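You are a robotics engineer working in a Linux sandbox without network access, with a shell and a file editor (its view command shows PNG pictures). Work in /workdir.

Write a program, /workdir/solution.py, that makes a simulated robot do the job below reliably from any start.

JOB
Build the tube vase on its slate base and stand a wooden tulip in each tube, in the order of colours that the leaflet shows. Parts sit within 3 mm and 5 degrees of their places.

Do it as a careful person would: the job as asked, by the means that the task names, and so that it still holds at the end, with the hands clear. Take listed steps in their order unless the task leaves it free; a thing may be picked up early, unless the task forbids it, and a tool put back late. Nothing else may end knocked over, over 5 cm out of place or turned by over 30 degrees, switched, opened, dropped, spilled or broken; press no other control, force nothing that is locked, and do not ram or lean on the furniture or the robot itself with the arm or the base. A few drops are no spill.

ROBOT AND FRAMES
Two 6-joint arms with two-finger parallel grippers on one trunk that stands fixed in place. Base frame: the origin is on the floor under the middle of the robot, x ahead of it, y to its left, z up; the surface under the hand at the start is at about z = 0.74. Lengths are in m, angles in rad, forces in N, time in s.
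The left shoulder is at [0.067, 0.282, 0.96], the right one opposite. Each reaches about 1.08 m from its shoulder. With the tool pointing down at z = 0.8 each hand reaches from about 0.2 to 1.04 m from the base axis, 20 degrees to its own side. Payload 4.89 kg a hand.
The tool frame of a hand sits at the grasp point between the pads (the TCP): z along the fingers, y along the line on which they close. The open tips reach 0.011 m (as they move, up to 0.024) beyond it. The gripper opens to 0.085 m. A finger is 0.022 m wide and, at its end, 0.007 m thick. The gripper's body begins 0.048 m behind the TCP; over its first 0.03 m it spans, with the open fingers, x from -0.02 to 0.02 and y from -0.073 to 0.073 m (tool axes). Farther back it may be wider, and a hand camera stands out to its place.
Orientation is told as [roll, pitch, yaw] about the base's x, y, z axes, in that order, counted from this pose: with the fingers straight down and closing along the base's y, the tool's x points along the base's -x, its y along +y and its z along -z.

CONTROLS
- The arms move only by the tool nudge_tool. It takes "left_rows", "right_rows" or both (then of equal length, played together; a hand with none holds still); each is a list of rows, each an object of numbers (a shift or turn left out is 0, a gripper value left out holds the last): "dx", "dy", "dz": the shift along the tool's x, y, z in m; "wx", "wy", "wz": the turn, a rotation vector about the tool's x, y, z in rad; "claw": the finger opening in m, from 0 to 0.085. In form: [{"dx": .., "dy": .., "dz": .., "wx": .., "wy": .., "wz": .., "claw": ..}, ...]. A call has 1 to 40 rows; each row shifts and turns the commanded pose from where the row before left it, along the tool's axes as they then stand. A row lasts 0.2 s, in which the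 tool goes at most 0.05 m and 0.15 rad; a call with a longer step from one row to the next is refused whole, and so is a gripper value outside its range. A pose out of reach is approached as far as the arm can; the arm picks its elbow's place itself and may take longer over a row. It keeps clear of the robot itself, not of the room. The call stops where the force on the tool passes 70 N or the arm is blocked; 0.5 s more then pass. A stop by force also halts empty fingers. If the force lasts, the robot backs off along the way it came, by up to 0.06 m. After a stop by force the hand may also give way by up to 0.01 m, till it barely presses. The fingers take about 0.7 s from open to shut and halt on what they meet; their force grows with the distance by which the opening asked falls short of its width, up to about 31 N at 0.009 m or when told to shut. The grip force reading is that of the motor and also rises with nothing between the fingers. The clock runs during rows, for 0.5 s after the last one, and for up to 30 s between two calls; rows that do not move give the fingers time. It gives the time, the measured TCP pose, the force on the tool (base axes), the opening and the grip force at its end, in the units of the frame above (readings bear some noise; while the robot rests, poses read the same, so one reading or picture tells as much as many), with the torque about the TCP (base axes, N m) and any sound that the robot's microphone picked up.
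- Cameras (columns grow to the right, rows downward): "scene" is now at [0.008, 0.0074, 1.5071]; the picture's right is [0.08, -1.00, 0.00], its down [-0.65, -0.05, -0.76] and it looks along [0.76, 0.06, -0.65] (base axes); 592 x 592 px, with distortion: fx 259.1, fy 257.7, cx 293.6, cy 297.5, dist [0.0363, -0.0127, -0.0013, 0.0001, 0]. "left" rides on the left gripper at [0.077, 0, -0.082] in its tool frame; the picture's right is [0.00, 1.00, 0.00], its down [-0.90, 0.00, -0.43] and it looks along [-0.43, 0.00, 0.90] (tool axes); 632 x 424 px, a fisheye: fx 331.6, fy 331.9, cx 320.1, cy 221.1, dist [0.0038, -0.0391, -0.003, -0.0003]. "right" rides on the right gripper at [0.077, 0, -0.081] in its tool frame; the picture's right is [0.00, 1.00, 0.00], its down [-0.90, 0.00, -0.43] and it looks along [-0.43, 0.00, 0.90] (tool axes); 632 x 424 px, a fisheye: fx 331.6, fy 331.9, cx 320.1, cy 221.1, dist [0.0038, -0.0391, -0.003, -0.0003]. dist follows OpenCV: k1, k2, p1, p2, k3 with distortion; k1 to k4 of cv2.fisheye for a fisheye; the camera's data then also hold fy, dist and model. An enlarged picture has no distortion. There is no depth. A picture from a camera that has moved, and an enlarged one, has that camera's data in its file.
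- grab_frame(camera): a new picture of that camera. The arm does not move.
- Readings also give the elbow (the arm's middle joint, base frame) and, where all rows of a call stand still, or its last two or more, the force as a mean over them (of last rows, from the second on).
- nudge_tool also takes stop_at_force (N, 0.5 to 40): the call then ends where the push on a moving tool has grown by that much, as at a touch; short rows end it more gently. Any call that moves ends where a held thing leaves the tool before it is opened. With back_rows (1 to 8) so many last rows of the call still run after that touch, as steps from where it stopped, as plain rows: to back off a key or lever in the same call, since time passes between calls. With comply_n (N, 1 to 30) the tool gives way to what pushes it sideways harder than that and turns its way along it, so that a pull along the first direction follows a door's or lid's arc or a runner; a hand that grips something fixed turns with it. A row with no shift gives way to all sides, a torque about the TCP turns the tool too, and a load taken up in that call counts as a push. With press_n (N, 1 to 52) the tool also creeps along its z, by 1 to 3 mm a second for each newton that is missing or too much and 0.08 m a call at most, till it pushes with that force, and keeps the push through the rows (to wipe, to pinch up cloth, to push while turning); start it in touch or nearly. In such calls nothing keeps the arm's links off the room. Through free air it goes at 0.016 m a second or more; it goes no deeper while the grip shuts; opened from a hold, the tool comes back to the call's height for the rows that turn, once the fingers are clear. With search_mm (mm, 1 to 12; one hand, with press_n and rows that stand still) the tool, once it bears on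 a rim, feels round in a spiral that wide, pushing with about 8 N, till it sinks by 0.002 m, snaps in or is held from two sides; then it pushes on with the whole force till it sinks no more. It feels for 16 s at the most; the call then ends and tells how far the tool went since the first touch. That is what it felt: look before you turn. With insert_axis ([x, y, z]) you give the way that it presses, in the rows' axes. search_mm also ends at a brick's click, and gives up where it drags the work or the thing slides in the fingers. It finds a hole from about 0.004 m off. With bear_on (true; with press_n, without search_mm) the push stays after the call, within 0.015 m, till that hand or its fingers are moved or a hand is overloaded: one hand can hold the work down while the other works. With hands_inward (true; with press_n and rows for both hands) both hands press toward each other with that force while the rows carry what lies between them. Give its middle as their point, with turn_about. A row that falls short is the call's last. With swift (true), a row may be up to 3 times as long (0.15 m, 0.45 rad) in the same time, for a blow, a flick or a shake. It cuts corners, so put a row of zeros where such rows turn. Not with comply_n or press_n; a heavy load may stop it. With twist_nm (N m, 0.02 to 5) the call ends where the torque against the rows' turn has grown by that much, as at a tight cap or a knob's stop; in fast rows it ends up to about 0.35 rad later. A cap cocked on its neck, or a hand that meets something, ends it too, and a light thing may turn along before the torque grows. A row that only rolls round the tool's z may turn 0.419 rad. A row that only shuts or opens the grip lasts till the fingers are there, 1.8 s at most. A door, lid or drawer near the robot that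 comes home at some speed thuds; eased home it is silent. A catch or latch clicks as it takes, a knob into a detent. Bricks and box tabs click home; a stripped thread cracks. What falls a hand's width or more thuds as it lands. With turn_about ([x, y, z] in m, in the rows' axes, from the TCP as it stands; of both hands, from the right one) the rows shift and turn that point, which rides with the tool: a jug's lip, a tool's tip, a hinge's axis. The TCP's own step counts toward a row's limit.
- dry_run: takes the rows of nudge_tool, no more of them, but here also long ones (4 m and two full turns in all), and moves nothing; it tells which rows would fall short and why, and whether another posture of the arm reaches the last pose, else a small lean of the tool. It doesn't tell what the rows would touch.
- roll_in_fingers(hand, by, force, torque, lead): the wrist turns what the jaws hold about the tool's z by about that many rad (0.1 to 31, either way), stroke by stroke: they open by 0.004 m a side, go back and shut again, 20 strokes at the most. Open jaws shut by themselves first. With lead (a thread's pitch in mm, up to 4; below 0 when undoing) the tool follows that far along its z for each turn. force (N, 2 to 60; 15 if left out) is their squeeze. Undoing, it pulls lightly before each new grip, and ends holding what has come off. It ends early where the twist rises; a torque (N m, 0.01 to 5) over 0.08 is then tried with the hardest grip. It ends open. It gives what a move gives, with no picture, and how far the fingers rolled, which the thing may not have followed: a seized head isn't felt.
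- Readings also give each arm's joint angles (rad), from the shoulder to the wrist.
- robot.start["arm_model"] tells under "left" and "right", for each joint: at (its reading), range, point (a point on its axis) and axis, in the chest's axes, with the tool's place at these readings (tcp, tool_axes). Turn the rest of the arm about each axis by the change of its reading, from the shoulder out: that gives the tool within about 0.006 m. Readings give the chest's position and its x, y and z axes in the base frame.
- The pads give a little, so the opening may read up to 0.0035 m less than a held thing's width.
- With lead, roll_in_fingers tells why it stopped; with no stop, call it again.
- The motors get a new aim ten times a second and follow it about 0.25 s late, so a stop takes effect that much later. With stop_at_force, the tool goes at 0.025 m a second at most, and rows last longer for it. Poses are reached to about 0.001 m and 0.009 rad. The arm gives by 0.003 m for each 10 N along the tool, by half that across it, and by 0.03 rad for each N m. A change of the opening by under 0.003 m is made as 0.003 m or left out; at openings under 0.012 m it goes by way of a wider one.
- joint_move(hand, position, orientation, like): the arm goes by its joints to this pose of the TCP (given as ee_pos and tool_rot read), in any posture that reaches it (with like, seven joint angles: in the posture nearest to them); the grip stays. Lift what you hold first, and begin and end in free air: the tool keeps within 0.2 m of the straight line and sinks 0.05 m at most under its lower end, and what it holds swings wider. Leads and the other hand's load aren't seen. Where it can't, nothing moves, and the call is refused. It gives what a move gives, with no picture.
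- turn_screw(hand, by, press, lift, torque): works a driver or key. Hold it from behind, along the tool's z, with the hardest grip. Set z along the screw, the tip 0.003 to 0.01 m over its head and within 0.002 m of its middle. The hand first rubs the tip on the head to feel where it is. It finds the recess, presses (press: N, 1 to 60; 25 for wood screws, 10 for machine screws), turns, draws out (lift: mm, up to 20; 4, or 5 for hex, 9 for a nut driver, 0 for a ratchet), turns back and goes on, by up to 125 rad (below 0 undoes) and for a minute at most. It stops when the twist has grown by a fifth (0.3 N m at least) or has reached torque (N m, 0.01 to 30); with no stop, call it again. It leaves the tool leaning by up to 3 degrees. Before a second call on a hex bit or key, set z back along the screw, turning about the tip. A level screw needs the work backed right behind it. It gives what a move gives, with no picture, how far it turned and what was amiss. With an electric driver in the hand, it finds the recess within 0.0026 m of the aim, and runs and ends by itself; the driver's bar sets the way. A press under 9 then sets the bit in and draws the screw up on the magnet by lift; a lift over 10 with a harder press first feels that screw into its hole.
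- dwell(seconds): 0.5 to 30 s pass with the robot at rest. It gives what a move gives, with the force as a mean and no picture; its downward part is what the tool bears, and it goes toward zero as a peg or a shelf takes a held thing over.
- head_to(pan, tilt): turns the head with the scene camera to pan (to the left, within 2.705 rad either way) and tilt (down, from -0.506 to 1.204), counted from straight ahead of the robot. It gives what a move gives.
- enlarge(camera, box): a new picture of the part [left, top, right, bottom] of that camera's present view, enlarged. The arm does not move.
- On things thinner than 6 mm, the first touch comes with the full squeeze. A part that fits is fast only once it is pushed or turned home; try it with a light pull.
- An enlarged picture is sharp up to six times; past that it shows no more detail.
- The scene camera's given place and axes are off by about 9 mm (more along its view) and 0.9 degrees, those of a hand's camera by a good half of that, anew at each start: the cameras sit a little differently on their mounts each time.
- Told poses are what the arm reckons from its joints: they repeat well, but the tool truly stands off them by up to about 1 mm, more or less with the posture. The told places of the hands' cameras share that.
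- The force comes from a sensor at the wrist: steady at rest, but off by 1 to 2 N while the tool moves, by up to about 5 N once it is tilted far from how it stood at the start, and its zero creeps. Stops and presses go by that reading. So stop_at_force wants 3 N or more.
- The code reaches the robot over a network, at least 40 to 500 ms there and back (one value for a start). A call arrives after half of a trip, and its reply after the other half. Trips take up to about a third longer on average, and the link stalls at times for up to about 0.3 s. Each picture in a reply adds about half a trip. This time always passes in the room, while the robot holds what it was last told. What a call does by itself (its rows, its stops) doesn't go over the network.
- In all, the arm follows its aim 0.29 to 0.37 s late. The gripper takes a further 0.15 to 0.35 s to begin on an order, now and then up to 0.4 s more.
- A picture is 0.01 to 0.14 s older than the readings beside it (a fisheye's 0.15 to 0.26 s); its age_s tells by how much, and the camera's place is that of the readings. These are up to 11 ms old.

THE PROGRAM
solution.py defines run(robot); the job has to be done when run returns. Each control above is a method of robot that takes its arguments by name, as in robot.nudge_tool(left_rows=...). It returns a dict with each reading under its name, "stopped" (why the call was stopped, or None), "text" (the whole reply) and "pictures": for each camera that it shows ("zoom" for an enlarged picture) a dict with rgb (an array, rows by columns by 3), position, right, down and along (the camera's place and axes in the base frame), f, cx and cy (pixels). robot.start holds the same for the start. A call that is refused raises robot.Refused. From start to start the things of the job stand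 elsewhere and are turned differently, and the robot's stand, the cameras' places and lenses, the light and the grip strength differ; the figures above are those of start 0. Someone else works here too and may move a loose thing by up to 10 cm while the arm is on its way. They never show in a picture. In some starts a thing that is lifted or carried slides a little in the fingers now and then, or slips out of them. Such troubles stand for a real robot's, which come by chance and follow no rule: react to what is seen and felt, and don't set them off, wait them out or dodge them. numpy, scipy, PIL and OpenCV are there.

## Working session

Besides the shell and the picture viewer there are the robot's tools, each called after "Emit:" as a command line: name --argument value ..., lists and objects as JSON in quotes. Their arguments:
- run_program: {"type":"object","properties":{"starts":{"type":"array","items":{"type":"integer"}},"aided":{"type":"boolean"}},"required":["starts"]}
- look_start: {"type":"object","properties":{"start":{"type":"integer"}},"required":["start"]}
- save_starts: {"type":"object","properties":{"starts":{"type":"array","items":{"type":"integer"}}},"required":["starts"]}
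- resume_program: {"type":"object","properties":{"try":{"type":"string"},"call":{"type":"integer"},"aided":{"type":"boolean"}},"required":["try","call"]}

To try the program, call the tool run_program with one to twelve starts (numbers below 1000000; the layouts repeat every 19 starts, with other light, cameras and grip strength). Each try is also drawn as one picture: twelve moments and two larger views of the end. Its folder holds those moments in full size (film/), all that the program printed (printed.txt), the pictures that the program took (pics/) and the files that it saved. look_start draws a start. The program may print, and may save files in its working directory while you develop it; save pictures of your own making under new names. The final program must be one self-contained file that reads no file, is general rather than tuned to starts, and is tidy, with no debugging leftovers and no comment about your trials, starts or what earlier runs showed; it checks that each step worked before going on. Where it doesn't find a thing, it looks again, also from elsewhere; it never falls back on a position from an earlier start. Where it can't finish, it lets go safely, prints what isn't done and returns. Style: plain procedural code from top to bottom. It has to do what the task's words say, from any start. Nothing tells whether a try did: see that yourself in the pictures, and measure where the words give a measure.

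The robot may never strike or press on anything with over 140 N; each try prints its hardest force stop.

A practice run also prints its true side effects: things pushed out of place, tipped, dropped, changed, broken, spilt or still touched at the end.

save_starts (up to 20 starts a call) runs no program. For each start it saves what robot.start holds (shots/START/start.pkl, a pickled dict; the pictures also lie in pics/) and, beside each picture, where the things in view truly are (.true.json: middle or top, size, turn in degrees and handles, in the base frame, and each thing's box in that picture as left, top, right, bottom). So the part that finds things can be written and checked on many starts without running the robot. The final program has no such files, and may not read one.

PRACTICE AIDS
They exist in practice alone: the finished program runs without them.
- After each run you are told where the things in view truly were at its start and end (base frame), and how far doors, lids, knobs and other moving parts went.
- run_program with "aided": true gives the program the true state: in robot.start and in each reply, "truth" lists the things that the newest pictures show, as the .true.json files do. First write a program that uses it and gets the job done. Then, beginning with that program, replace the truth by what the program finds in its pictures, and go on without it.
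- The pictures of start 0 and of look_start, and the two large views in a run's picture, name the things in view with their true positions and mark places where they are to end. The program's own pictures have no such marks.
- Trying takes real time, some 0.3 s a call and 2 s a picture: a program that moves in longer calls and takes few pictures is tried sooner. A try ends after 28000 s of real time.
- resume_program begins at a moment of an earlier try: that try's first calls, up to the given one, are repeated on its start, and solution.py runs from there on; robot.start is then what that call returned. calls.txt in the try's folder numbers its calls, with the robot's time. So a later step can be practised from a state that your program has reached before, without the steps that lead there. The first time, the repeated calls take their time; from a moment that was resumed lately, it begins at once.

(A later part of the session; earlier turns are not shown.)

View /workdir/v/a.png

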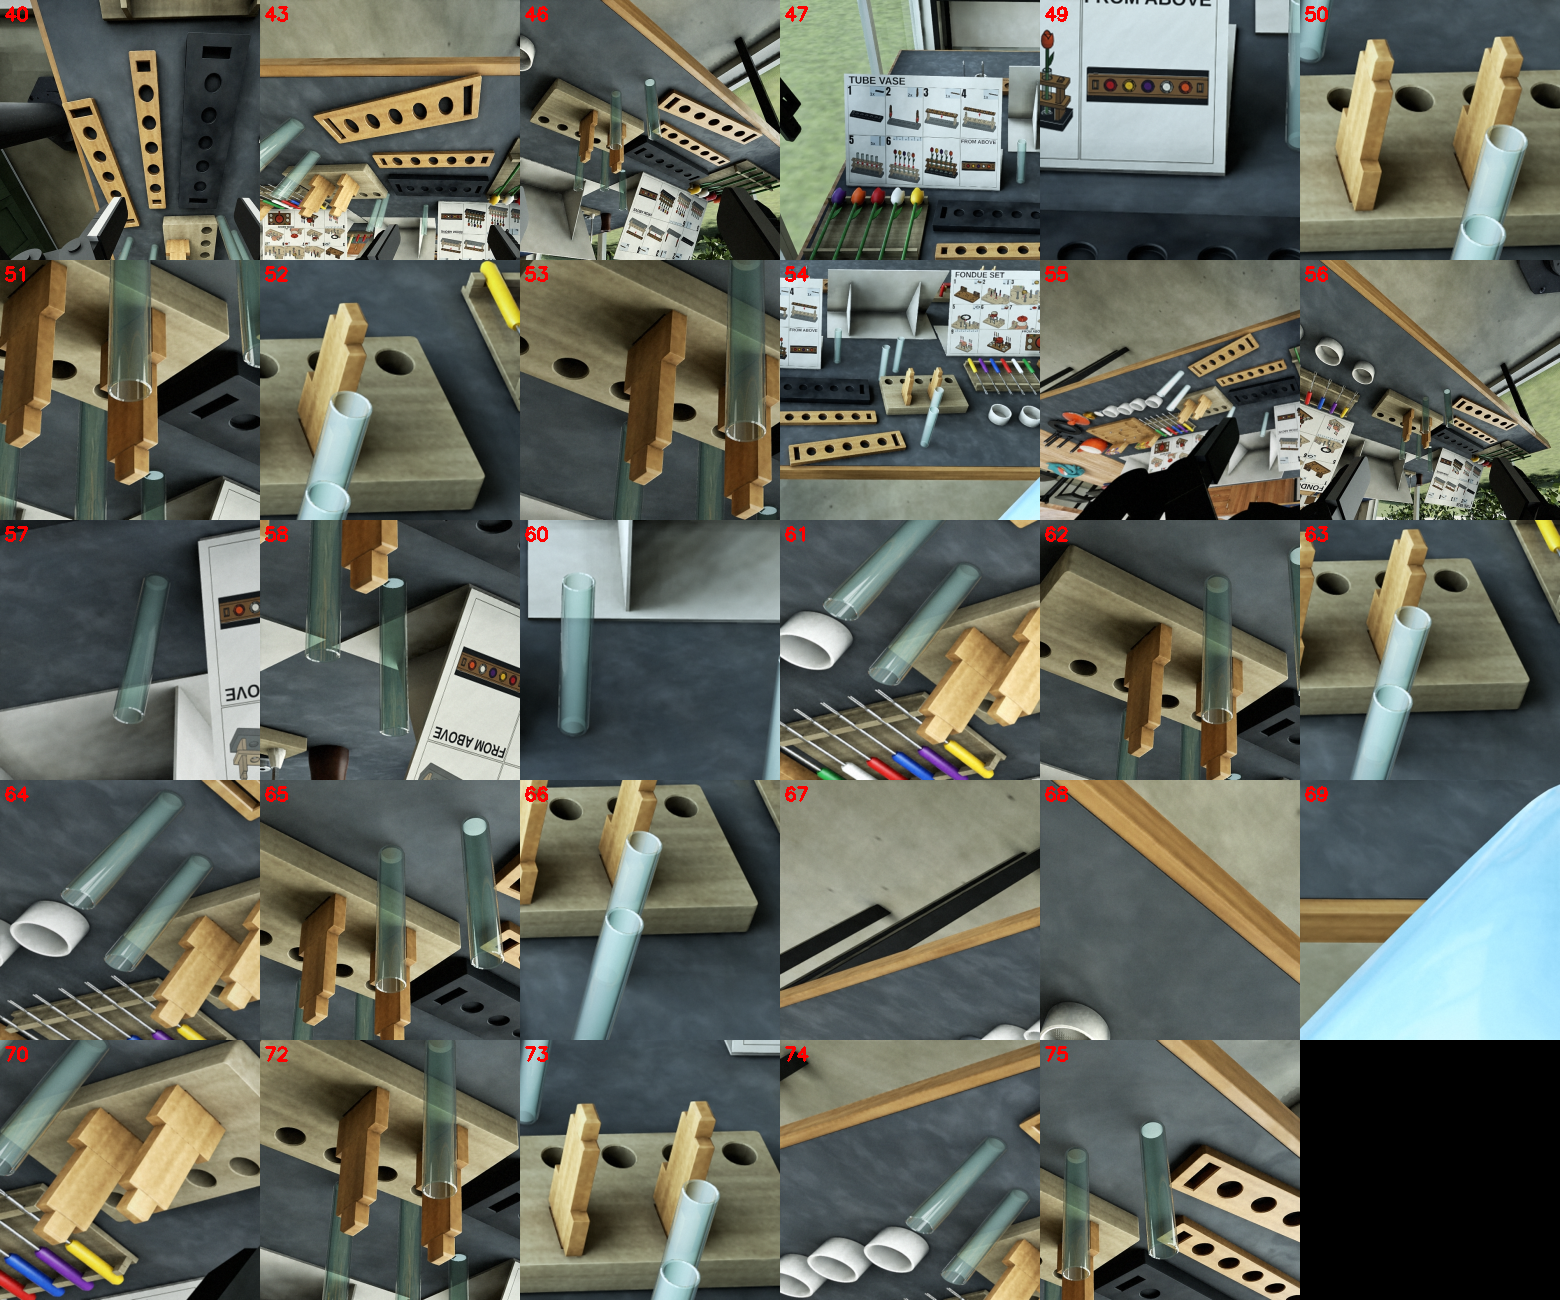

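View /workdir/v/b.png

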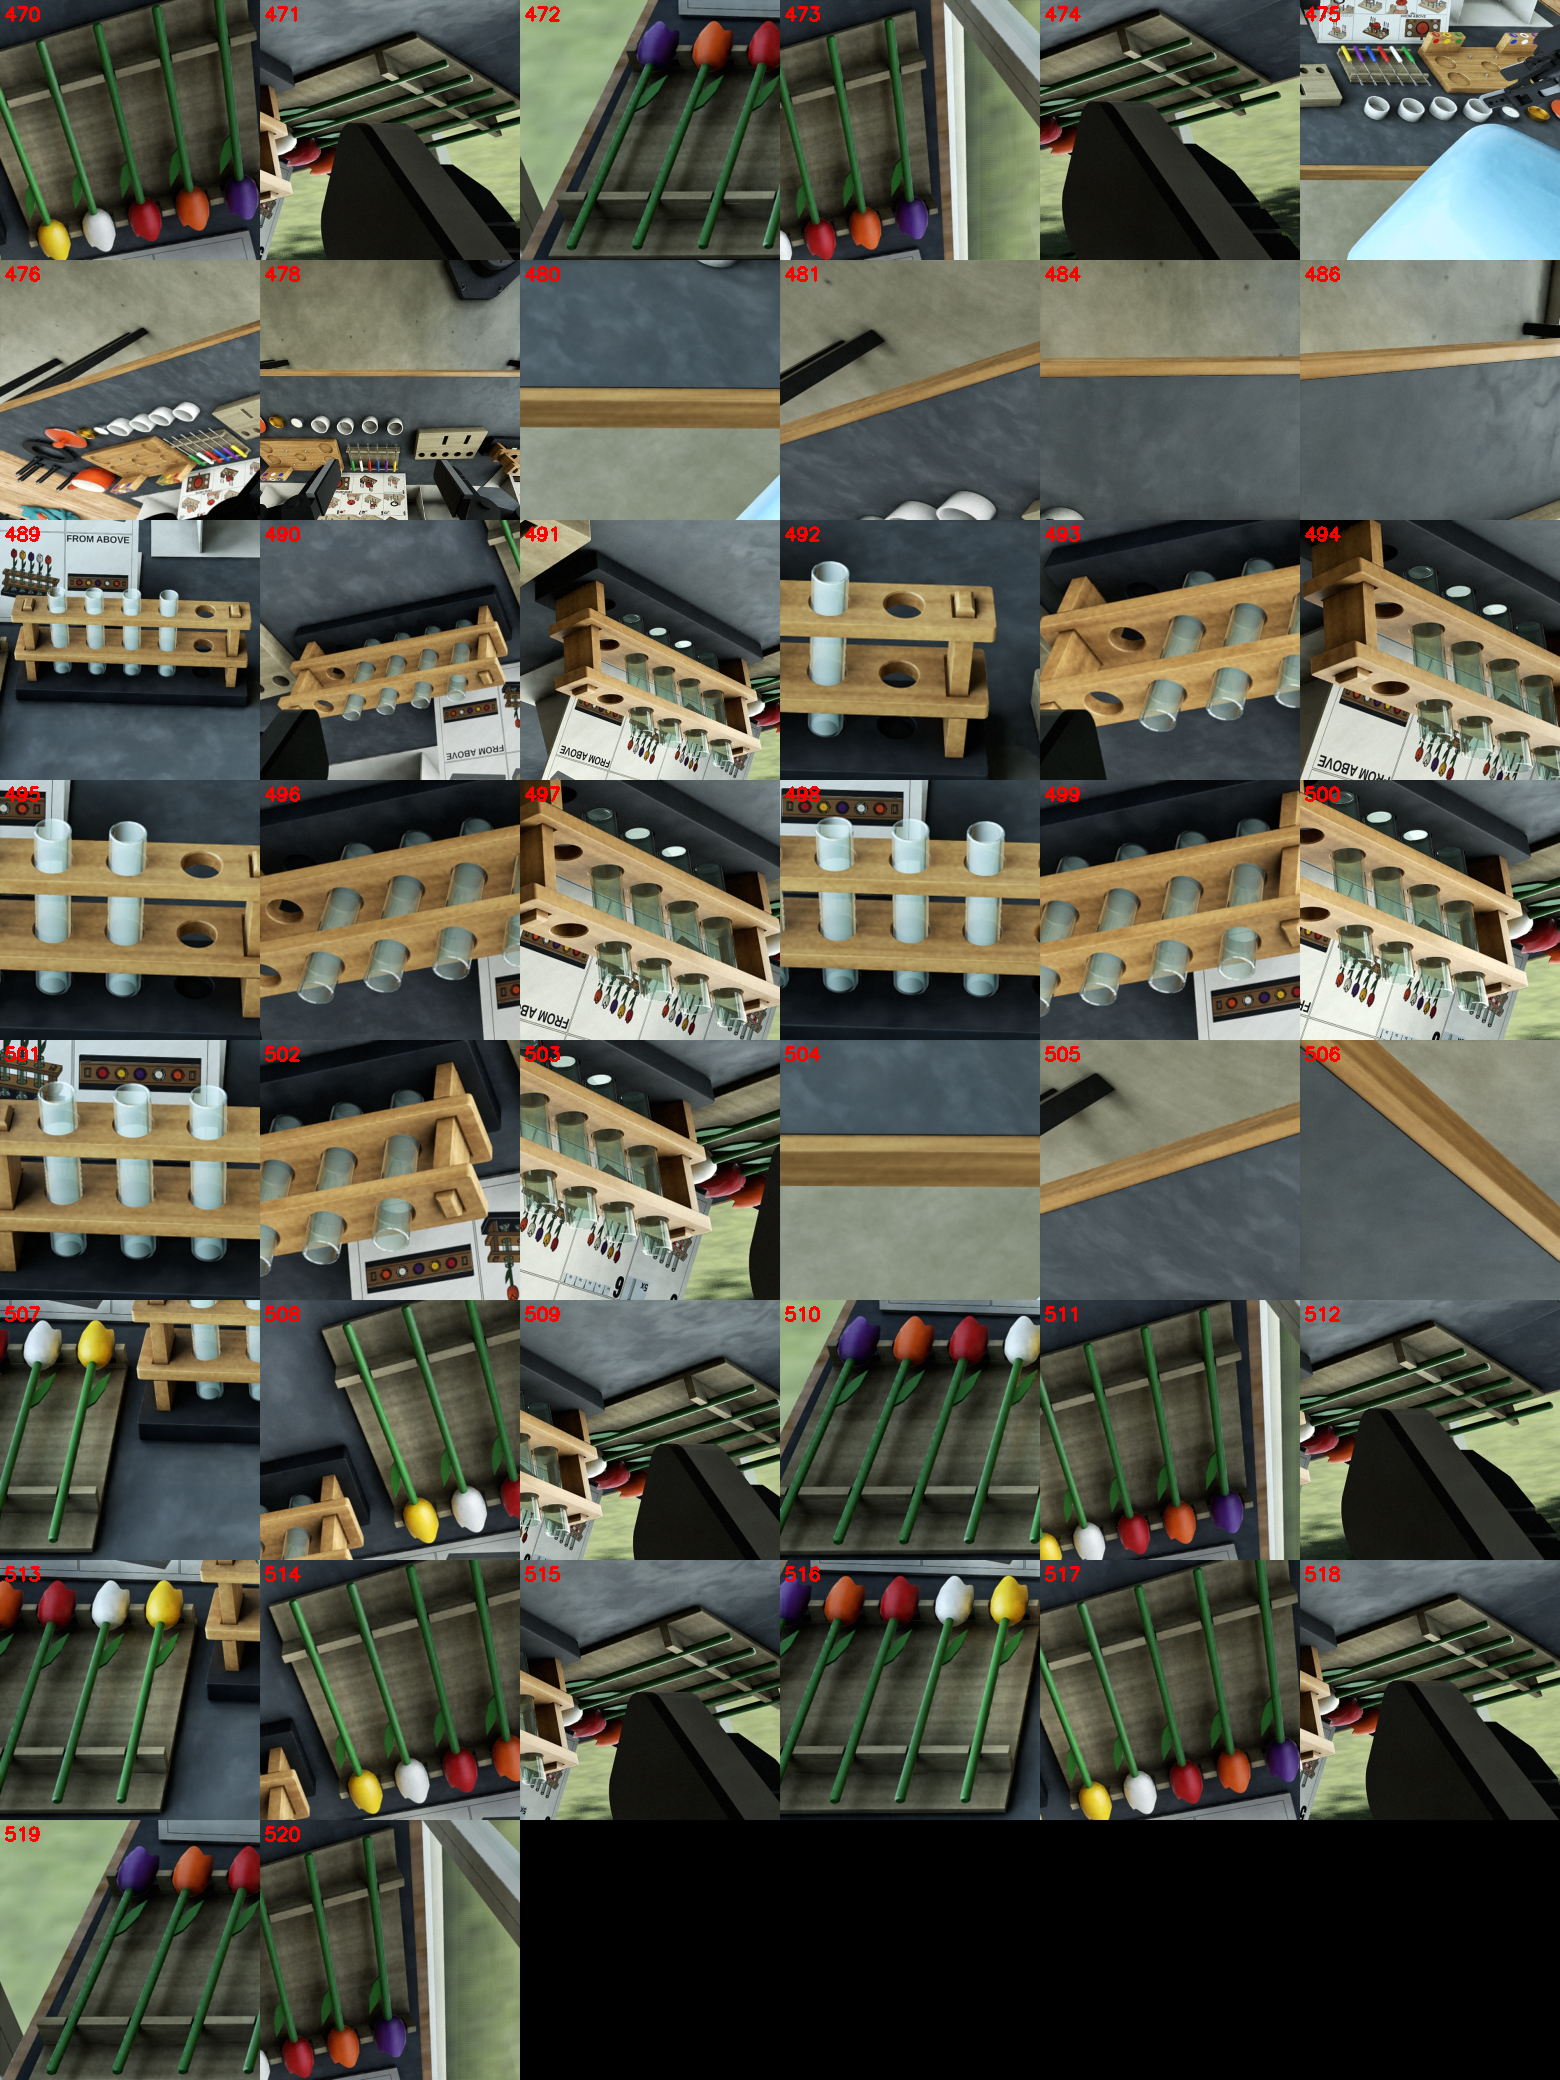

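```bash
cd /workdir; cat dev/survey_only.sh; cat src/30_vision.py; cat src/50_survey.py
```

```text
cd /workdir; (cat src/*.py dev/log.py; echo; echo "def build(): pass"; cat dev/rec.py) > solution.py; python -c "import ast;ast.parse(open('/workdir/solution.py').read())"
# ---------------------------------------------------------------------------------------------
# Pictures
# ---------------------------------------------------------------------------------------------

def told_pose(picture):
    pose = shift(*picture["position"])
    u, _, v = np.linalg.svd(np.array([picture["right"], picture["down"], picture["along"]]).T)
    pose[:3, :3] = u @ v
    return pose


def camera_pose(picture):
    """Where the camera truly was: its told pose, corrected for how it sits on its mount."""
    return picture["told"] @ state["correction"][picture["camera"]]


def to_pixels(picture, points):
    local = apply(inverse(camera_pose(picture)), points)
    return local[..., :2] / np.maximum(local[..., 2:], 1e-3) * picture["f"] + (picture["cx"], picture["cy"])


def in_view(picture, pixels, border=3):
    return ((pixels > border) & (pixels < np.array(picture["rgb"].shape[1::-1]) - 1 - border)).all(axis=-1)


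def sample(image, pixels):
    """The image's values at any array of pixel places; zero outside it."""
    flat = pixels.reshape(-1, 2).astype(np.float32)
    grid = np.pad(flat, ((0, -len(flat) % 1024), (0, 0))).reshape(-1, 1024, 2)
    values = cv2.remap(image, grid, None, cv2.INTER_LINEAR).reshape(-1, *image.shape[2:])
    return values[:len(flat)].reshape(pixels.shape[:-1] + image.shape[2:])


def photograph(camera, points):
    """An enlarged picture that takes in these points."""
    lens = state["lens"][camera]
    pose = told_pose(lens) if camera == "scene" else tool_pose(camera) @ state["mount"][camera]
    local = apply(inverse(pose @ state["correction"][camera]), points)
    radius = np.hypot(local[:, 0], local[:, 1]) + 1e-9
    off_axis = np.arctan2(radius, local[:, 2])
    spread = np.tan(np.minimum(off_axis, 1.2)) if camera == "scene" else off_axis
    pixels = local[:, :2] * (spread / radius)[:, None] * lens["f"] + (lens["cx"], lens["cy"])
    size = np.array(lens["rgb"].shape[1::-1])
    low = np.clip(pixels.min(axis=0), 0, size - 40)
    high = np.clip(pixels.max(axis=0), low + 40, size)
    picture = state["robot"].enlarge(camera=camera, box=[int(v) for v in (*low, *high)])["pictures"]["zoom"]
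    picture.update(camera=camera, told=told_pose(picture), cover=covering_boxes(camera))
    picture["image"] = cv2.GaussianBlur(picture["rgb"].astype(np.float32), (0, 0), 0.7)
    return picture


def around(middle, radius):
    """Six points at this distance round a place."""
    return np.asarray(middle) + radius * np.vstack([np.eye(3), -np.eye(3)])


def corners_of(kind, pose, margin=0.0):
    boxes = SHAPES[kind]["boxes"]
    halves = boxes[:, 3:6] + boxes[:, 6:] * (1, 1, 0) + margin
    signs = np.array(list(itertools.product((-1, 1), repeat=3)))
    return apply(pose, (boxes[:, None, :3] + halves[:, None] * signs).reshape(-1, 3))


def placed_boxes(kind, pose):
    """A thing's bulk as a list of (pose, half sizes, rounding)."""
    return [(pose @ shift(*box[:3]), box[3:6], box[6]) for box in SHAPES[kind]["boxes"]]


def covering_boxes(camera, hands=HANDS):
    """The grippers and arms as they now stand, for what they hide from this camera."""
    boxes = []
    for hand in hands:
        tool, gap = tool_pose(hand), finger_gap(hand)
        tips = finger_reach(gap)
        for side in (-1, 1):
            boxes.append((tool @ shift(0, side * (gap / 2 + 0.004), tips - 0.019), np.array([0.012, 0.0055, 0.021]), 0))
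            boxes.append((tool @ shift(0, side * (gap / 2 + 0.016), tips - 0.05), np.array([0.015, 0.018, 0.016]), 0))
        boxes.append((tool @ shift(z=-0.075), np.array([0.02, 0.045 + gap / 3, 0.026]), 0))
        if hand != camera:
            boxes.append((tool @ shift(z=-0.16), np.array([0.0, 0.0, 0.075]), 0.05))
            boxes.append((tool @ shift(0.07, 0, -0.097), np.array([0.035, 0.018, 0.022]), 0))
            boxes += [(shift(*ball[:3]), np.full(3, 0.048), 0) for ball in arm_balls(hand, tool[None])[0][0]]
    return boxes


def hidden(eye, points, boxes):
    """Which of the points lie behind one of the boxes, seen from the eye."""
    result = np.zeros(len(points), bool)
    for pose, half, rounding in boxes:
        back = inverse(pose)
        half = half + np.array([0.7, 0.7, 0.0]) * rounding - 0.0004
        start = apply(back, eye)
        rays = apply(back, points) - start + 1e-9
        first, second = (-half - start) / rays, (half - start) / rays
        enter, leave = np.minimum(first, second).max(axis=1), np.maximum(first, second).min(axis=1)
        result |= (enter < leave) & (enter < 1) & (leave > 0)
    return result


def edges_facing(kind, eye):
    """The edge points of a shape that can be seen from an eye in its own frame."""
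    shape = SHAPES[kind]
    edges = shape["edges"]
    for (*ends, spacing), side in itertools.product(shape.get("profile", ()), (-1, 1)):
        (radius, z), (widening, rise) = ends[0], np.subtract(ends[1], ends[0])
        grazing = (radius + (eye[2] - z) * widening / rise) / np.hypot(eye[0], eye[1])
        if abs(grazing) < 1:
            bearing = np.arctan2(eye[1], eye[0]) + side * np.arccos(grazing)
            flank = [(radius * np.cos(bearing), radius * np.sin(bearing), z) for radius, z in ends]
            edges = np.vstack([edges, line(*flank, spacing, 0.0006)])
    if "profile" in shape or shape.get("clear"):
        return edges
    return edges[~hidden(eye, edges[:, :3], placed_boxes(kind, np.eye(4)))]


def visible_edges(picture, kind, pose, cover=()):
    """Points and directions, in the base frame, of a thing's edges that this picture should show."""
    eye = camera_pose(picture)[:3, 3]
    edges = edges_facing(kind, apply(inverse(pose), eye))
    points, directions = apply(pose, edges[:, :3]), edges[:, 3:] @ pose[:3, :3].T
    keep = in_view(picture, to_pixels(picture, points)) & ~hidden(eye, points, picture["cover"] + list(cover))
    return points[keep], directions[keep]


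# ---------------------------------------------------------------------------------------------
# Matching a shape to pictures
# ---------------------------------------------------------------------------------------------

def edge_field(image, blur, weight=1.0):
    """The direction of the edges as (cos, sin) of twice their angle; faint edges count almost as strong ones."""
    lifted = np.sqrt(image + 6.0)
    dx = cv2.Sobel(lifted, cv2.CV_32F, 1, 0) / 8
    dy = cv2.Sobel(lifted, cv2.CV_32F, 0, 1) / 8
    xx, yy, xy = (dx * dx).sum(axis=2), (dy * dy).sum(axis=2), (dx * dy).sum(axis=2)
    strength = xx + yy
    field = np.dstack([yy - xx, -2 * xy]) * (weight / (strength + max(0.004, 6 * np.median(strength))))[..., None]
    return cv2.GaussianBlur(field, (0, 0), blur) - cv2.GaussianBlur(field, (0, 0), 2.5 * blur + 2)


def agreement(picture, points, directions, moves, tolerance):
    """For each move of these edge points, and for each point, how well it then lies on an edge of the picture."""
    distance = np.median(apply(inverse(camera_pose(picture)), points)[:, 2])
    blur = round(max(0.8, tolerance * picture["f"] / distance) * 2) / 2
    if ("field", blur) not in picture:
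        picture["field", blur] = edge_field(picture["image"], blur, picture.get("weight", 1.0))
    to_camera = (inverse(camera_pose(picture)) @ moves).astype(np.float32)
    axes = to_camera[:, :3, :3].transpose(0, 2, 1)
    local, along = points.astype(np.float32) @ axes + to_camera[:, None, :3, 3], directions.astype(np.float32) @ axes
    flat = local[..., :2] / np.maximum(local[..., 2:], 1e-3)
    x, y = np.moveaxis(along[..., :2] - flat * along[..., 2:], -1, 0)
    field = sample(picture["field", blur], flat * picture["f"] + (picture["cx"], picture["cy"]))
    return (field[..., 0] * (x * x - y * y) + field[..., 1] * 2 * x * y) / (x * x + y * y + 1e-9)


def greenness(image):
    red, green, blue = np.moveaxis(image + 8, -1, 0)
    return np.clip(np.log(green / np.maximum(red, blue)) / 0.25, 0, 1)


def stem_tints(picture, guess, poses, cover, spacing):
    """For each of many poses of a tulip near a guess, how green the picture is along what it shows of the stem."""
    heights = np.arange(0.003, HEAD[0][1], spacing)[:, None]
    stem = guess[:3, 3] + heights * guess[:3, 2]
    shown = in_view(picture, to_pixels(picture, stem)) & ~hidden(camera_pose(picture)[:3, 3], stem, picture["cover"] + list(cover))
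    if "green" not in picture:
        picture["green"] = greenness(picture["image"])
    if not shown.any():
        return np.zeros((len(poses), 0))
    return sample(picture["green"], to_pixels(picture, poses[:, None, :3, 3] + heights[shown] * poses[:, None, :3, 2]))


def likeness(picture, kind, guess, poses, tolerance, cover=()):
    """For each of many poses near a guess, how well the shape's edges lie on the picture's, and a tulip's stem on green."""
    points, directions = visible_edges(picture, kind, guess, cover)
    if len(points) < 20:
        return np.zeros(len(poses))
    some, scores = slice(None, None, 1 + len(points) // 220), []
    for batch in np.array_split(poses, 1 + len(poses) // 2000):
        scores.append(agreement(picture, points[some], directions[some], batch @ inverse(guess), tolerance).mean(axis=1))
        if kind == "tulip":
            tints = stem_tints(picture, guess, batch, cover, 0.008)
            scores[-1] += 0.2 * (tints - 0.5).sum(axis=1) / max(8, tints.shape[1])
    return np.concatenate(scores)


def poses_round(kind, pose, pivot, ranges, tolerance):
    """A grid of poses round `pose`; `ranges` gives its reach along and about the pivot's axes."""
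    lever = np.linalg.norm(corners_of(kind, inverse(pivot) @ pose), axis=1).max()
    steps = 1.6 * tolerance * np.array([1, 1, 1, 1 / lever, 1 / lever, 1 / lever])
    axes = [np.arange(-int(r / s), int(r / s) + 1) * s for r, s in zip(ranges, steps)]
    twists = np.stack(np.meshgrid(*axes, indexing="ij"), axis=-1).reshape(-1, 6)
    moves = np.tile(np.eye(4), (len(twists), 1, 1))
    moves[:, :3, 3], moves[:, :3, :3] = twists[:, :3], Rotation.from_rotvec(twists[:, 3:]).as_matrix()
    return pivot @ moves @ inverse(pivot) @ pose


def search(pictures, kind, pose, pivot, ranges, tolerance, cover=()):
    """The pose of such a grid that suits the pictures best."""
    poses = poses_round(kind, pose, pivot, ranges, tolerance)
    return poses[np.argmax(sum(likeness(picture, kind, pose, poses, tolerance, cover) for picture in pictures))]


def edge_offsets(picture, kind, pose, reach, cover):
    """For each visible edge point: the point, the way across the edge, and how far the pictured edge lies that way."""
    points, directions = visible_edges(picture, kind, pose, cover)
    if len(points) < 10:
        return np.zeros((0, 3)), np.zeros((0, 3)), np.zeros(0), np.zeros(0)
    camera = camera_pose(picture)
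    local, along = apply(inverse(camera), points), directions @ camera[:3, :3]
    flat = local[:, :2] / local[:, 2:]
    tangent = unit(along[:, :2] - flat * along[:, 2:])
    normal = tangent[:, ::-1] * (-1, 1)
    pixel_size = local[:, 2] / picture["f"]
    span = max(1.5, reach / np.median(pixel_size))
    across = np.arange(-np.ceil(span) - 1.5, np.ceil(span) + 1.6, 0.5)
    places = (flat * picture["f"] + (picture["cx"], picture["cy"]))[:, None] + across[:, None] * normal[:, None]
    profile = np.sqrt(sum(sample(picture["image"], places + o * tangent[:, None]) for o in (-2, -1, 0, 1, 2)) / 5 + 6)
    slope = np.linalg.norm(profile[:, 2:] - profile[:, :-2], axis=2)
    before, here, after, across = slope[:, :-2], slope[:, 1:-1], slope[:, 2:], across[2:-2]
    merit = here * (here >= before) * (here > after) * np.exp(-0.5 * (across / span) ** 2)
    best = np.arange(len(points)), merit.argmax(axis=1)
    found = across[best[1]] + 0.25 * (before - after)[best] / np.minimum((before - 2 * here + after)[best], -1e-6)
    trust = (merit[best] > 0) * here[best] ** 2 / (here[best] ** 2 + 0.1 ** 2)
    ways = unit(np.c_[normal, -(normal * flat).sum(axis=1)])
    offsets = np.where(trust > 0, found, 0) * pixel_size * np.hypot(ways[:, 0], ways[:, 1])
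    return points, ways @ camera[:3, :3].T, offsets, trust


def refine(pictures, kind, pose, pivot, slack, cover=(), reaches=(0.003, 0.002, 0.0013, 0.001, 0.001)):
    """Fits the pose to the edges; `slack` is how far it may stray along and about the pivot's axes.

    Gives the pose, the share of the edges that it explains, and the fit's information matrix.
    """
    back, total = inverse(pivot), np.zeros(6)
    stiffness = np.diag(1 / np.maximum(slack, 1e-6) ** 2)
    share, information = 0.0, np.zeros((6, 6))
    for reach in reaches:
        parts = [edge_offsets(picture, kind, pose, reach, cover) for picture in pictures]
        points, ways, offsets, trust = (np.concatenate(part) for part in zip(*parts))
        if len(points) < 20:
            return pose, 0.0, information
        ways = ways @ pivot[:3, :3]
        jacobian = np.hstack([ways, np.cross(apply(back, points), ways)])
        change = np.zeros(6)
        for scale in (reach / 2, reach / 3, reach / 3):
            weights = trust / (1 + ((offsets - jacobian @ change) / scale) ** 2) / 0.001 ** 2
            information = jacobian.T @ (jacobian * weights[:, None])
            change = np.linalg.solve(information + stiffness, jacobian.T @ (weights * offsets) - stiffness @ total)
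        total += change
        pose = pivot @ step_of(change) @ back @ pose
        share = np.mean(trust * (np.abs(offsets - jacobian @ change) < 0.0006))
    return pose, share, information


def top_view(picture, middle, height, radius, cell):
    """The level plane at this height, as seen from above, with x along the rows and y along the columns."""
    offsets = np.arange(-int(radius / cell), int(radius / cell) + 1) * cell
    x, y = np.meshgrid(middle[0] + offsets, middle[1] + offsets, indexing="ij")
    points = np.dstack([x, y, np.full_like(x, height)])
    pixels = to_pixels(picture, points)
    fineness = cell * picture["f"] / np.linalg.norm(camera_pose(picture)[:3, 3] - (*middle[:2], height))
    image = cv2.GaussianBlur(picture["image"], (0, 0), max(0.3, 0.35 * fineness))
    return sample(image, pixels), in_view(picture, pixels), points


def scan(picture, kind, middle, radius, yaws, skip=()):
    """The likeliest pose of a flat part within `radius` of a place, at one of these yaws, but not on the `skip` boxes."""
    shape, cell = SHAPES[kind], 0.002
    edges = shape["edges"][np.abs(shape["edges"][:, 2] - shape["height"]) < 1e-6]
    image, inside, points = top_view(picture, middle, state["table"] + shape["height"], radius + 0.17, cell)
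    field = edge_field(np.where(inside[..., None], image, picture["image"].mean(axis=(0, 1))), 0.9)
    eye = camera_pose(picture)[:3, 3]
    free = ~hidden(eye, 2 * points.reshape(-1, 3) - eye, skip).reshape(inside.shape)
    field *= cv2.erode((inside & free).astype(np.float32), np.ones((5, 5)))[..., None]
    size = (cv2.getOptimalDFTSize(len(field)),) * 2
    spectra = [np.fft.rfft2(field[..., k], size) for k in range(2)]
    near = np.linalg.norm(points[..., :2] - middle[:2], axis=2) < radius
    best = (-1.0, None)
    for yaw in yaws:
        spin = turn(z=yaw)
        cells = tuple(np.round(apply(spin, edges[:, :3])[:, :2] / cell).astype(int).T)
        along = edges[:, 3:] @ spin[:3, :3].T
        total = 0
        for spectrum, values in zip(spectra, (along[:, 1] ** 2 - along[:, 0] ** 2, 2 * along[:, 0] * along[:, 1])):
            pattern = np.zeros(size, np.float32)
            np.add.at(pattern, cells, values / len(edges))
            total = total + spectrum * np.conj(np.fft.rfft2(pattern))
        scores = np.fft.irfft2(total, size)[:len(field), :len(field)] * near
        at = np.unravel_index(scores.argmax(), scores.shape)
        if scores[at] > best[0]:
            best = (scores[at], shift(*points[at][:2], state["table"]) @ spin)
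    return best[1]


# ---------------------------------------------------------------------------------------------
# Finding the flat parts and calibrating the cameras on them
# ---------------------------------------------------------------------------------------------

FLAT = ("wide rail", "narrow rail", "slate", "block")


def pose_of(name):
    return state["things"][name]["pose"]


def kind_of(name):
    return state["things"][name]["kind"]


def note(name, kind, pose):
    state["things"][name] = {"kind": kind, "pose": pose}


def lose(name, kind, pose):
    """Notes that a thing has to be sought, and where it was last."""
    note(name, kind, None)
    state["last seen"][name] = pose


def boxes_of(names):
    return [box for name in names if pose_of(name) is not None
            for box in placed_boxes(kind_of(name), pose_of(name))]


def all_but(*names):
    """The boxes of all other things that one cannot see through."""
    return boxes_of(name for name, thing in state["things"].items()
                    if name not in names and not SHAPES[thing["kind"]].get("clear") and thing["kind"] != "rest")


def begin(robot):
    start = robot.start
    state.clear()
    state.update({"robot": robot, "readings": start, "table": 0.74, "things": {}, "keep over": 0.16, "far bound": 0.0,
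                  "held": {hand: None for hand in HANDS}, "backdrop": [], "places": {}, "last seen": {},
                  "taken from": {}, "tried": [], "knocked": False, "colours": {}, "lens": dict(start["pictures"]),
                  "correction": {camera: np.eye(4) for camera in CAMERAS}})
    state["aim"] = {hand: tool_pose(hand) for hand in HANDS}
    state["mount"] = {hand: inverse(tool_pose(hand)) @ told_pose(start["pictures"][hand]) for hand in HANDS}
    state["shoulder"] = {hand: np.add(start["chest position"], start["arm_model"][hand]["point"][0]) for hand in HANDS}
    arm = arm_balls("left", tool_pose("left")[None])[0][0]
    state["left bound"] = max(state["shoulder"]["left"][1] + 0.13, (arm[:, 1] + arm[:, 3]).max() + 0.01)


def turn_head(pan, tilt):
    state["robot"].head_to(pan=pan, tilt=tilt)
    state["lens"]["scene"] = state["robot"].grab_frame(camera="scene")["pictures"]["scene"]


def fit_alone(picture, kind, guess, cover):
    """Fits a flat part to one picture whose camera is not calibrated yet, and so may be nearer or farther."""
    toward = unit(camera_pose(picture)[:3, 3] - guess[:3, 3])
    trials = [shift(*step * toward) @ guess for step in np.arange(-0.032, 0.033, 0.008)]
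    trials = [search([picture], kind, trial, trial, (0.008, 0.008, 0, 0, 0, 0.035), 0.0015, cover) for trial in trials]
    pose = trials[np.argmax(likeness(picture, kind, guess, np.array(trials), 0.0015, cover))]
    return refine([picture], kind, pose, pose, np.array([0.02, 0.02, 0.02, 0.015, 0.02, 0.1]), cover)


def find_flat_parts():
    """A first, rough look for the slate, the rails and the block, by the scene camera and else by a hand's."""
    looks = [("scene", 0.0, 0.45), ("scene", -0.2, 0.35), ("scene", 0.15, 0.35), ("right", -0.15, 0.35), ("left", 0.1, 0.35)]
    for camera, aside, width in looks:
        place = np.array([0.75, aside - 0.05, state["table"]])
        if camera != "scene":
            view(camera, place, 0.45, lean=0.3)
        picture = photograph(camera, patch(place, width * 0.7, width, 0.0))
        if camera != "scene":
            park(camera)
        while missing := [kind for kind in FLAT if kind not in state["things"]]:
            poses = [scan(picture, kind, place, 0.42, np.radians(np.arange(-90, 270 if kind == "block" else 90, 2)), all_but()) for kind in missing]
            shares = [fit_alone(picture, kind, pose, all_but())[1] for kind, pose in zip(missing, poses)]
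            log('flat', missing, shares)
            best = np.argmax(shares)
            if shares[best] < 0.42:
                break
            note(missing[best], missing[best], poses[best])
        else:
            return
    raise Impasse("not found: " + ", ".join(missing))


def sightings_in(picture, rough):
    """The flat parts as this one picture shows them: name, pose before the camera, and weights for its error."""
    found = []
    for name in FLAT:
        pose = pose_of(name)
        if in_view(picture, to_pixels(picture, corners_of(name, pose))).mean() < 0.7:
            continue
        if rough:
            guess = scan(picture, name, pose[:3, 3], 0.07, yaw_of(pose) + np.radians(np.arange(-6, 7, 2)))
            pose, share, information = fit_alone(picture, name, guess, ())
        else:
            pose, share, information = refine([picture], name, pose, pose, np.array([3, 3, 3, 2, 4, 10]) / 1000, all_but(name))
        if share > 0.45:
            error = inverse(information + np.eye(6)) + np.diag([0.0004] * 3 + [0.0015] * 3) ** 2
            found.append((picture, name, inverse(camera_pose(picture)) @ pose, np.linalg.cholesky(inverse(error)).T))
    return found


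def calibrate(sightings):
    """Solves for how each camera sits on its mount, for the table's height and for the flat parts' poses."""
    cameras = list(state["correction"])

    def unpack(values):
        corrections = {camera: step_of(values[6 * i:6 * i + 6]) for i, camera in enumerate(cameras)}
        poses = {name: shift(x, y, values[18]) @ turn(z=yaw) for name, (x, y, yaw) in zip(FLAT, values[19:].reshape(-1, 3))}
        return corrections, poses

    def misfits(values):
        corrections, poses = unpack(values)
        errors = [weights @ twist_of(inverse(picture["told"] @ corrections[picture["camera"]] @ seen) @ poses[name])
                  for picture, name, seen, weights in sightings]
        usual = np.r_[[0.015] * 3, [0.025] * 3, ([0.008] * 3 + [0.015] * 3) * 2]
        return np.r_[np.ravel(errors), values[:18] / usual, (values[18] - 0.74) / 0.002]

    values = np.concatenate([twist_of(state["correction"][camera]) for camera in cameras] + [[state["table"]]]
                            + [[*pose_of(name)[:2, 3], yaw_of(pose_of(name))] for name in FLAT])
    for loss in ("soft_l1", "cauchy"):
        values = least_squares(misfits, values, loss=loss, f_scale=2.0, x_scale=0.001).x
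    state["correction"], poses = unpack(values)
    state["table"] = values[18]
    for name in FLAT:
        note(name, name, poses[name])
    return np.abs(misfits(values)[:6 * len(sightings)]).reshape(-1, 6).max(axis=1) < 6


def calibration_views(hand):
    """Pictures of the rails and the slate with the wrist turned and leant in different ways."""
    pictures, inward = [], -SIDE[hand] * np.pi / 2
    for distance, heading, lean, spin in ((0.34, 0.0, 0.1, 0.0), (0.3, 0.0, 0.0, inward), (0.36, inward, 0.5, inward),
                                          (0.36, inward, 0.45, -inward), (0.3, 0.0, 0.0, -inward), (0.38, 0.0, 0.6, 0.0)):
        middle = np.mean([pose_of(name)[:3, 3] for name in ("slate", "narrow rail")], axis=0)
        if view(hand, middle, distance, heading, lean, spin):
            near = [name for name in FLAT[:3] if np.linalg.norm(pose_of(name)[:3, 3] - middle) < 0.2]
            pictures.append(photograph(hand, np.vstack([corners_of(name, pose_of(name), 0.015) for name in near])))
    return pictures
```

```bash
cd /workdir; cat src/60_plan.py; cat dev/load.py dev/shots.py; grep -h " tube \[" runs/0[34]*/log.txt | awk '{print $(NF-1), $NF}' | sort -k2 -n | awk '{a[int($2*10)]++} END {for (k in a) print k/10, a[k]}' | sort
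```

```text
# ---------------------------------------------------------------------------------------------
# Choosing the hand and the grip
# ---------------------------------------------------------------------------------------------

CLEAR = 0.03        # the fingers come down on a part, and leave it, straight over this height
CARRY = 0.045       # how far over its place a part is lifted, and how far over its opening it arrives

# For each kind of part: the room beside it for the open fingers, how far over its opening it is lined up,
# the push that seats it, in how many turns about its z it is the same, and the heights over its seat at
# which it enters an opening.
ROOM = {"upright": 0.009, "wide rail": 0.007, "narrow rail": 0.007, "tube": 0.008, "tulip": 0.009}
HOVER = {"upright": 0.008, "wide rail": 0.008, "narrow rail": 0.008, "tube": 0.008, "tulip": 0.018}
PUSH = {"upright": 14, "wide rail": 14, "narrow rail": 14, "tube": 8, "tulip": 4}
TURNS = {"upright": 2, "wide rail": 2, "narrow rail": 2, "tube": 24, "tulip": 24}
ENTRIES = {"upright": (TENON,), "wide rail": (UPRIGHT_TOP - LOWER_STEP, UPPER_STEP - LOWER_STEP),
           "narrow rail": (UPRIGHT_TOP - UPPER_STEP,), "tulip": (TUBE_LENGTH - TUBE_FLOOR,),
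           "tube": tuple(step + SOCKET_DEPTH for step in (UPPER_STEP + RAIL_HEIGHT, LOWER_STEP + RAIL_HEIGHT, 0.0))}


def width_of(kind, held_at):
    """How wide a part is between the fingers."""
    if kind == "upright":
        return 0.012 if abs(held_at[1, 1]) > 0.7 else 0.038
    return {"wide rail": 0.056, "narrow rail": 0.042, "tube": 2 * TUBE_RADIUS, "tulip": 2 * STEM_RADIUS}[kind]


def opening_for(kind, held_at, leaving=False):
    """How far the fingers open round a part; they leave a tulip widely, because it then leans on the rim of its tube."""
    return 0.045 if leaving and kind == "tulip" else width_of(kind, held_at) + 2 * ROOM[kind]


def grip(kind, lean, low, depth, along=0.0, spin=0.0):
    """The tool's pose in a part's frame: the pads reach down to `low`, and `depth` past the part's middle."""
    tips = turn(z=spin) @ shift(along, 0, low + depth * np.cos(lean) + 0.011 * abs(np.sin(lean))) @ turn(y=-lean) @ DOWN
    return tips @ shift(z=depth - finger_reach(width_of(kind, tips)))


def tip_grip(kind, lean, low):
    """A grip by the very tips, for a part that lies on the table."""
    past = {"upright": 0.004, "tube": 0.0095, "tulip": 0.006}[kind]
    return grip(kind, lean, low, (past - 0.011 * abs(np.cos(lean))) / abs(np.sin(lean)), spin=np.pi / 2 * (kind == "upright"))


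def grips_of(kind, fallen):
    """The grips by which a kind of part can be brought to its seat, each with a price."""
    if fallen:
        low, best = {"upright": (0.06, 1.0), "tube": (TUBE_LENGTH - 0.021, 0.9), "tulip": (LEAF_FOOT - 0.025, 1.35)}[kind]
        return [(tip_grip(kind, side * lean, low), 0.5 * abs(lean - best) + 0.2 * (side < 0))
                for lean in (0.9, 1.05, 1.2, 1.35, 1.5) for side in (1, -1)]
    if kind == "upright":
        return [(grip(kind, lean, low, 0.014), 0.3 * abs(lean - 0.5) + price)
                for lean in (-0.3, 0.0, 0.25, 0.5, 0.7, 0.9, 1.1) for low, price in ((0.064, 0.0), (0.078, 0.15))]
    if kind == "tube":
        return [(grip(kind, lean, TUBE_LENGTH - 0.021, 0.009), 0.5 * abs(lean - 0.7)) for lean in (0.0, 0.3, 0.5, 0.7, 0.9, 1.1)]
    if kind == "tulip":
        return [(grip(kind, lean, LEAF_FOOT - 0.025, 0.009), 0.5 * abs(lean - 1.3)) for lean in (1.05, 1.2, 1.35, 1.5)]
    return [(grip(kind, lean, 0.002, 0.005, along, np.pi / 2), abs(lean - 0.1) + 12 * abs(along))
            for lean in (-0.4, -0.2, 0.0, 0.2, 0.4, 0.6) for along in (0.0, -0.024, 0.024, -0.05, 0.05)]


def has_fallen(name):
    pose = pose_of(name)
    if kind_of(name) == "tulip":
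        return apply(pose, (0, 0, 0.13))[2] < state["table"] + 0.024
    return kind_of(name) in SLENDER and pose[2, 2] < 0.7


def raised(pose, height):
    return shift(z=height) @ pose


def lowest_tip(kind, held_at):
    """How far down along a part the finger tips reach."""
    return apply(held_at, [(x, 0, finger_reach(width_of(kind, held_at))) for x in (-0.011, 0.011)])[:, 2].min()


def last_height(kind, held_at):
    """How far over its seat a part is let go, because lower down the fingers would meet the rim of its opening."""
    return max(0.0, ENTRIES[kind][0] + 0.0025 - lowest_tip(kind, held_at)) if kind in ("tube", "tulip") else 0.0


def way_out(hand, tool, opening, boxes, rise):
    """The cost and the end of the best way for empty fingers from a grip: up by `rise`, then up or back."""
    balls, best = gripper_balls(opening), (np.inf, None)
    if crowding(hand, [tool], balls, boxes) < np.inf:
        for share in (0.0, 0.5, 1.0) if rise else (1.0,):
            end = shift(*0.08 * unit(np.array([0, 0, 1 - share]) - share * tool[:3, 2])) @ raised(tool, rise)
            cost = crowding(hand, way_through([tool, raised(tool, rise), end], 0.025), balls, boxes) + 0.1 * abs(share - 0.5)
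            best = min(best, (cost, end), key=lambda way: way[0])
    return best


def awkwardness(hand, tool):
    """A small price for a wrist that is turned away from the way the arm comes."""
    outward = tool[:2, 3] - state["shoulder"][hand][:2]
    return 0.08 * (lean_and_spin(tool)[1] - np.arctan2(outward[1], outward[0])) ** 2


def best_pick(hand, name, held_at, boxes):
    """The cost, the grip in the part's frame and the stand-off pose for taking a part by one of its like grips.
    A grip that has been tried before costs more."""
    kind, options = kind_of(name), [(np.inf, None, None)]
    for step in range(TURNS[kind]):
        turned = turn(z=2 * np.pi * step / TURNS[kind]) @ held_at
        tool = pose_of(name) @ turned
        if tool[2, 2] < -0.3:
            cost, stand_off = way_out(hand, tool, opening_for(kind, held_at), boxes, CLEAR)
            cost += sum(apart(tool, tried) < 0.012 and angle_between(tool, tried) < 0.2 for tried in state["tried"])
            options.append((cost + awkwardness(hand, tool) + 5 * tool[2, 1] ** 2, turned, stand_off))
    return min(options, key=lambda option: option[0])


def best_place(hand, kind, held_at, seat, boxes):
    """The cost, the turn of the part about its z and the way out, for setting it on its seat by this grip."""
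    options = [(np.inf, None, None)]
    for step in range(TURNS[kind]):
        spin = turn(z=2 * np.pi * step / TURNS[kind])
        tool = seat @ spin @ held_at
        last = raised(tool, last_height(kind, held_at))
        way = way_through([last, raised(tool, ENTRIES[kind][0] + CARRY)], 0.025)
        cost = crowding(hand, way, gripper_balls(width_of(kind, held_at)), boxes)
        if cost < np.inf:
            leaving, stand_off = way_out(hand, last, opening_for(kind, held_at, leaving=True), boxes, 0.0 if kind == "tulip" else CLEAR)
            options.append((cost + leaving / 2 + awkwardness(hand, tool), spin, stand_off))
    return min(options, key=lambda option: option[0])


def best_plan(names, seat):
    """The part of these, the hand, the grip and the stand-off pose that bring it to its seat with the most room."""
    best, least, kind = None, np.inf, kind_of(names[0])
    for fallen in {has_fallen(name) for name in names}:
        for hand, (held_at, price) in itertools.product(HANDS, grips_of(kind, fallen)):
            if price < least:
                price += best_place(hand, kind, held_at, seat, obstacles(names if len(names) == 1 else ()))[0]
            for name in names:
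                if price < least and has_fallen(name) == fallen:
                    cost, turned, stand_off = best_pick(hand, name, held_at, obstacles([name]))
                    if price + cost < least:
                        best, least = (name, hand, turned, stand_off), price + cost
    log('plan', least, best and best[:2], best and lean_and_spin(pose_of(best[0]) @ best[2]))
    return best


def best_rescue(names):
    """A plan for merely getting hold of one of these parts, where none can go straight to its seat."""
    kind, options = kind_of(names[0]), [(np.inf, None)]
    lows = {"upright": (0.042, 0.066), "tube": (0.005, 0.03, 0.06, 0.09, 0.115), "tulip": (0.04, 0.08, 0.12)}.get(kind, ())
    for name, hand, low, slant, side in itertools.product(names, HANDS, lows, np.arange(-0.9, 1.0, 0.3), (1, -1)):
        cost, turned, stand_off = best_pick(hand, name, tip_grip(kind, side * (np.pi / 2 + slant), low), obstacles([name]))
        options.append((cost + 0.3 * abs(slant) + 3 * abs(low - np.mean(lows)), (name, hand, turned, stand_off)))
    log('rescue', min(option[0] for option in options))
    return min(options, key=lambda option: option[0])[1]


def free_spots():
    """Places on the table where the kit lay, before the block and the slate, and on top of these two."""
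    tops = [apply(pose_of(name), (0, 0, SHAPES[name]["height"])) for name in ("block", "slate")]
    return tops + [np.array([state["near bound"] + ahead, y, state["table"]]) for ahead in (0.03, 0.08, 0.13)
                   for y in np.arange(tops[0][1] - 0.05, tops[1][1] + 0.11, 0.05)]


def propped(pose, angle):
    """A lying tulip's pose with its head lifted by this angle, or its foot if the angle is below zero."""
    end = shift(*apply(pose, (0, 0, HEAD_MIDDLE if angle < 0 else 0.0)))
    return end @ turn(*angle * unit(np.cross(pose[:3, 2], (0, 0, 1)))) @ inverse(end) @ pose


def swung_back(hand):
    """How the held tulip would lie in the fingers at the angle at which it was taken."""
    name, hold = state["held"][hand]
    origin, taken_at = state["taken from"][name]
    first, pinch = inverse(taken_at) @ origin, pinch_of(hand)
    return pinch @ turn(y=np.arctan2(first[0, 2], first[2, 2]) - np.arctan2(hold[0, 2], hold[2, 2])) @ inverse(pinch) @ hold


def way_down(hand, rest, angle, boxes, cost):
    """The cost, the part's pose, and the tool's poses at the first touch, at letting go and standing off, for resting
    the held part like this. A tulip that has swung in the fingers comes down at an angle; its lower end then levers it back."""
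    name, hold = state["held"][hand]
    touch = last = propped(rest, angle) @ inverse(hold)
    if angle:
        last = raised(rest @ inverse(swung_back(hand)), 0.003)
        cost += abs(angle) + crowding(hand, way_through([touch, last]), gripper_balls(finger_gap(hand)), boxes)
    leaving, stand_off = way_out(hand, last, finger_gap(hand) + 2 * ROOM[kind_of(name)], boxes, CLEAR)
    return cost + leaving, rest, touch, last, stand_off


def best_spot(hand, rest, angle, boxes):
    """The best way down for resting the held part like this on free ground."""
    name, hold = state["held"][hand]
    kind, load, best = kind_of(name), part_balls(kind_of(name)), (np.inf,)
    spins = [rest @ turn(z=2 * np.pi * step / TURNS[kind]) for step in range(TURNS[kind])]
    rest = min(spins, key=lambda pose: round((propped(pose, angle) @ inverse(hold))[2, 2], 3))
    for part in [shift(*place) @ rest for place in free_spots()]:
        tool = propped(part, angle) @ inverse(hold)
        if tool[2, 2] < -0.3 and corners_of(kind, part)[:, 0].min() > state["near bound"] - 0.005:
            cost = awkwardness(hand, tool) + 0.5 * (part[2, 2] < 0.7)
            cost += crowding(hand, [raised(tool, 0.008)], np.c_[apply(hold, load[:, :3]), load[:, 3]], boxes, room=0.03)
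            if cost < best[0]:
                best = min(best, way_down(hand, part, angle, boxes, cost), key=lambda way: way[0])
    return best


def ways_to_rest(hand):
    """The ways down for the held part, the best first; where it came from is preferred."""
    name, boxes, ways = state["held"][hand][0], obstacles(), []
    kind, (origin, taken_at) = kind_of(name), state["taken from"][name]
    for angle in (0.0, -0.15, 0.15, -0.3, 0.3, -0.45, 0.45, -0.6, 0.6, -0.75) if kind == "tulip" else (0.0,):
        ways += [way_down(hand, origin, angle, boxes, -3.0)] + [best_spot(hand, rest, angle, boxes) for rest in rests_of(kind, 30)]
    ways = sorted((way for way in ways if way[0] < np.inf), key=lambda way: way[0])
    log('rests', [round(way[0], 1) for way in ways[:12]])
    return [way[1:] for way in ways[:12]] + [(origin, taken_at, taken_at, raised(taken_at, 0.08))]
import glob,os,sys,pickle,json,cv2,numpy as np
def source(): return ''.join(open(f).read() for f in sorted(glob.glob('/workdir/src/*.py'))+['/workdir/dev/log.py'])
def module():
    import types
    open('/tmp/sol_src.py','w').write(source())
    m=types.ModuleType('sol'); exec(compile(source(),'/tmp/sol_src.py','exec'),m.__dict__); m.ECHO=True; return m
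def prep(m,pic,cam,cover=None):
    pic.update(camera=cam,told=m.told_pose(pic),cover=cover or [])
    pic['image']=cv2.GaussianBlur(pic['rgb'].astype(np.float32),(0,0),0.7); return pic
def draw(m,pic,items,scale=1,cover=()):
    im=cv2.resize(pic['rgb'][:,:,::-1].copy(),None,fx=scale,fy=scale,interpolation=cv2.INTER_CUBIC)
    for kind,pose in items:
        P,_=m.visible_edges(pic,kind,pose,cover)
        for u,v in (m.to_pixels(pic,P)+0.5)*scale-0.5: cv2.circle(im,(int(u*16),int(v*16)),10,(255,0,255),-1,cv2.LINE_AA,4)
    return im
def fat(r):
    r=dict(r); r['pictures']={k:{a:(cv2.imdecode(b,1) if a=='rgb' else b) for a,b in v.items()} for k,v in r.get('pictures',{}).items()}; return r
class End(BaseException): pass
class Replay:
    class Refused(Exception): pass
    def __init__(s,run,stop=None):
        s.log=pickle.load(open(f'/workdir/runs/{run}/rec.pkl','rb')); s.start=fat(s.log[0][2]); s.i=0; s.stop=stop
    def __getattr__(s,name):
        def call(**kw):
            s.i+=1
            if s.i>=len(s.log) or s.log[s.i][0]!=name or (s.stop and s.i>=s.stop): raise End(f'call {s.i}: {name}')
            return fat(s.log[s.i][2])
        return call
def pictures(m,run,limit=9999,only=None):
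    """all enlarged pictures of a run, prepared as photograph() does, with the call number"""
    rp=Replay(run); m.begin(rp); out=[]
    for i,(name,kw,r) in enumerate(rp.log):
        if 'left_ee_pos' in r: m.state['readings']=r
        if i>limit: break
        if name=="enlarge" and (only is None or i in only):
            p=prep(m,fat(r)['pictures']['zoom'],kw['camera'],m.covering_boxes(kw['camera'])); p['call']=i; p['truth']=r.get('truth')
            if kw['camera']!='scene': p['tool']=p['told']@m.inverse(m.state['mount'][kw['camera']]); p['gap']=m.finger_gap(kw['camera'])
            out.append(p)
    return out
# shots.py RUN n n n ... : montage of the recorded pictures of these calls -> v/a.png
import pickle, cv2, numpy as np, sys
rec=pickle.load(open(f'/workdir/runs/{sys.argv[1]}/rec.pkl','rb'))
ims=[]; S=480
for n in map(int,sys.argv[2:]):
    name,kw,r=rec[n]
    im=cv2.imdecode(r['pictures']['zoom']['rgb'],1)[...,::-1].copy()
    k=S/max(im.shape[:2]); im=cv2.resize(im,None,fx=k,fy=k,interpolation=cv2.INTER_AREA)[:S,:S]
    c=np.zeros((S,S,3),np.uint8); c[:im.shape[0],:im.shape[1]]=im
    cv2.putText(c,f"{n} {kw['camera']}",(5,25),0,0.8,(0,255,255),2); ims.append(c)
while len(ims)%3: ims.append(ims[0]*0)
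cv2.imwrite('/workdir/v/a.png',np.vstack([np.hstack(ims[i:i+3]) for i in range(0,len(ims),3)]))
0 7
0.2 2
0.3 3
0.4 3
0.5 2
0.6 71
0.7 27
90 1
```

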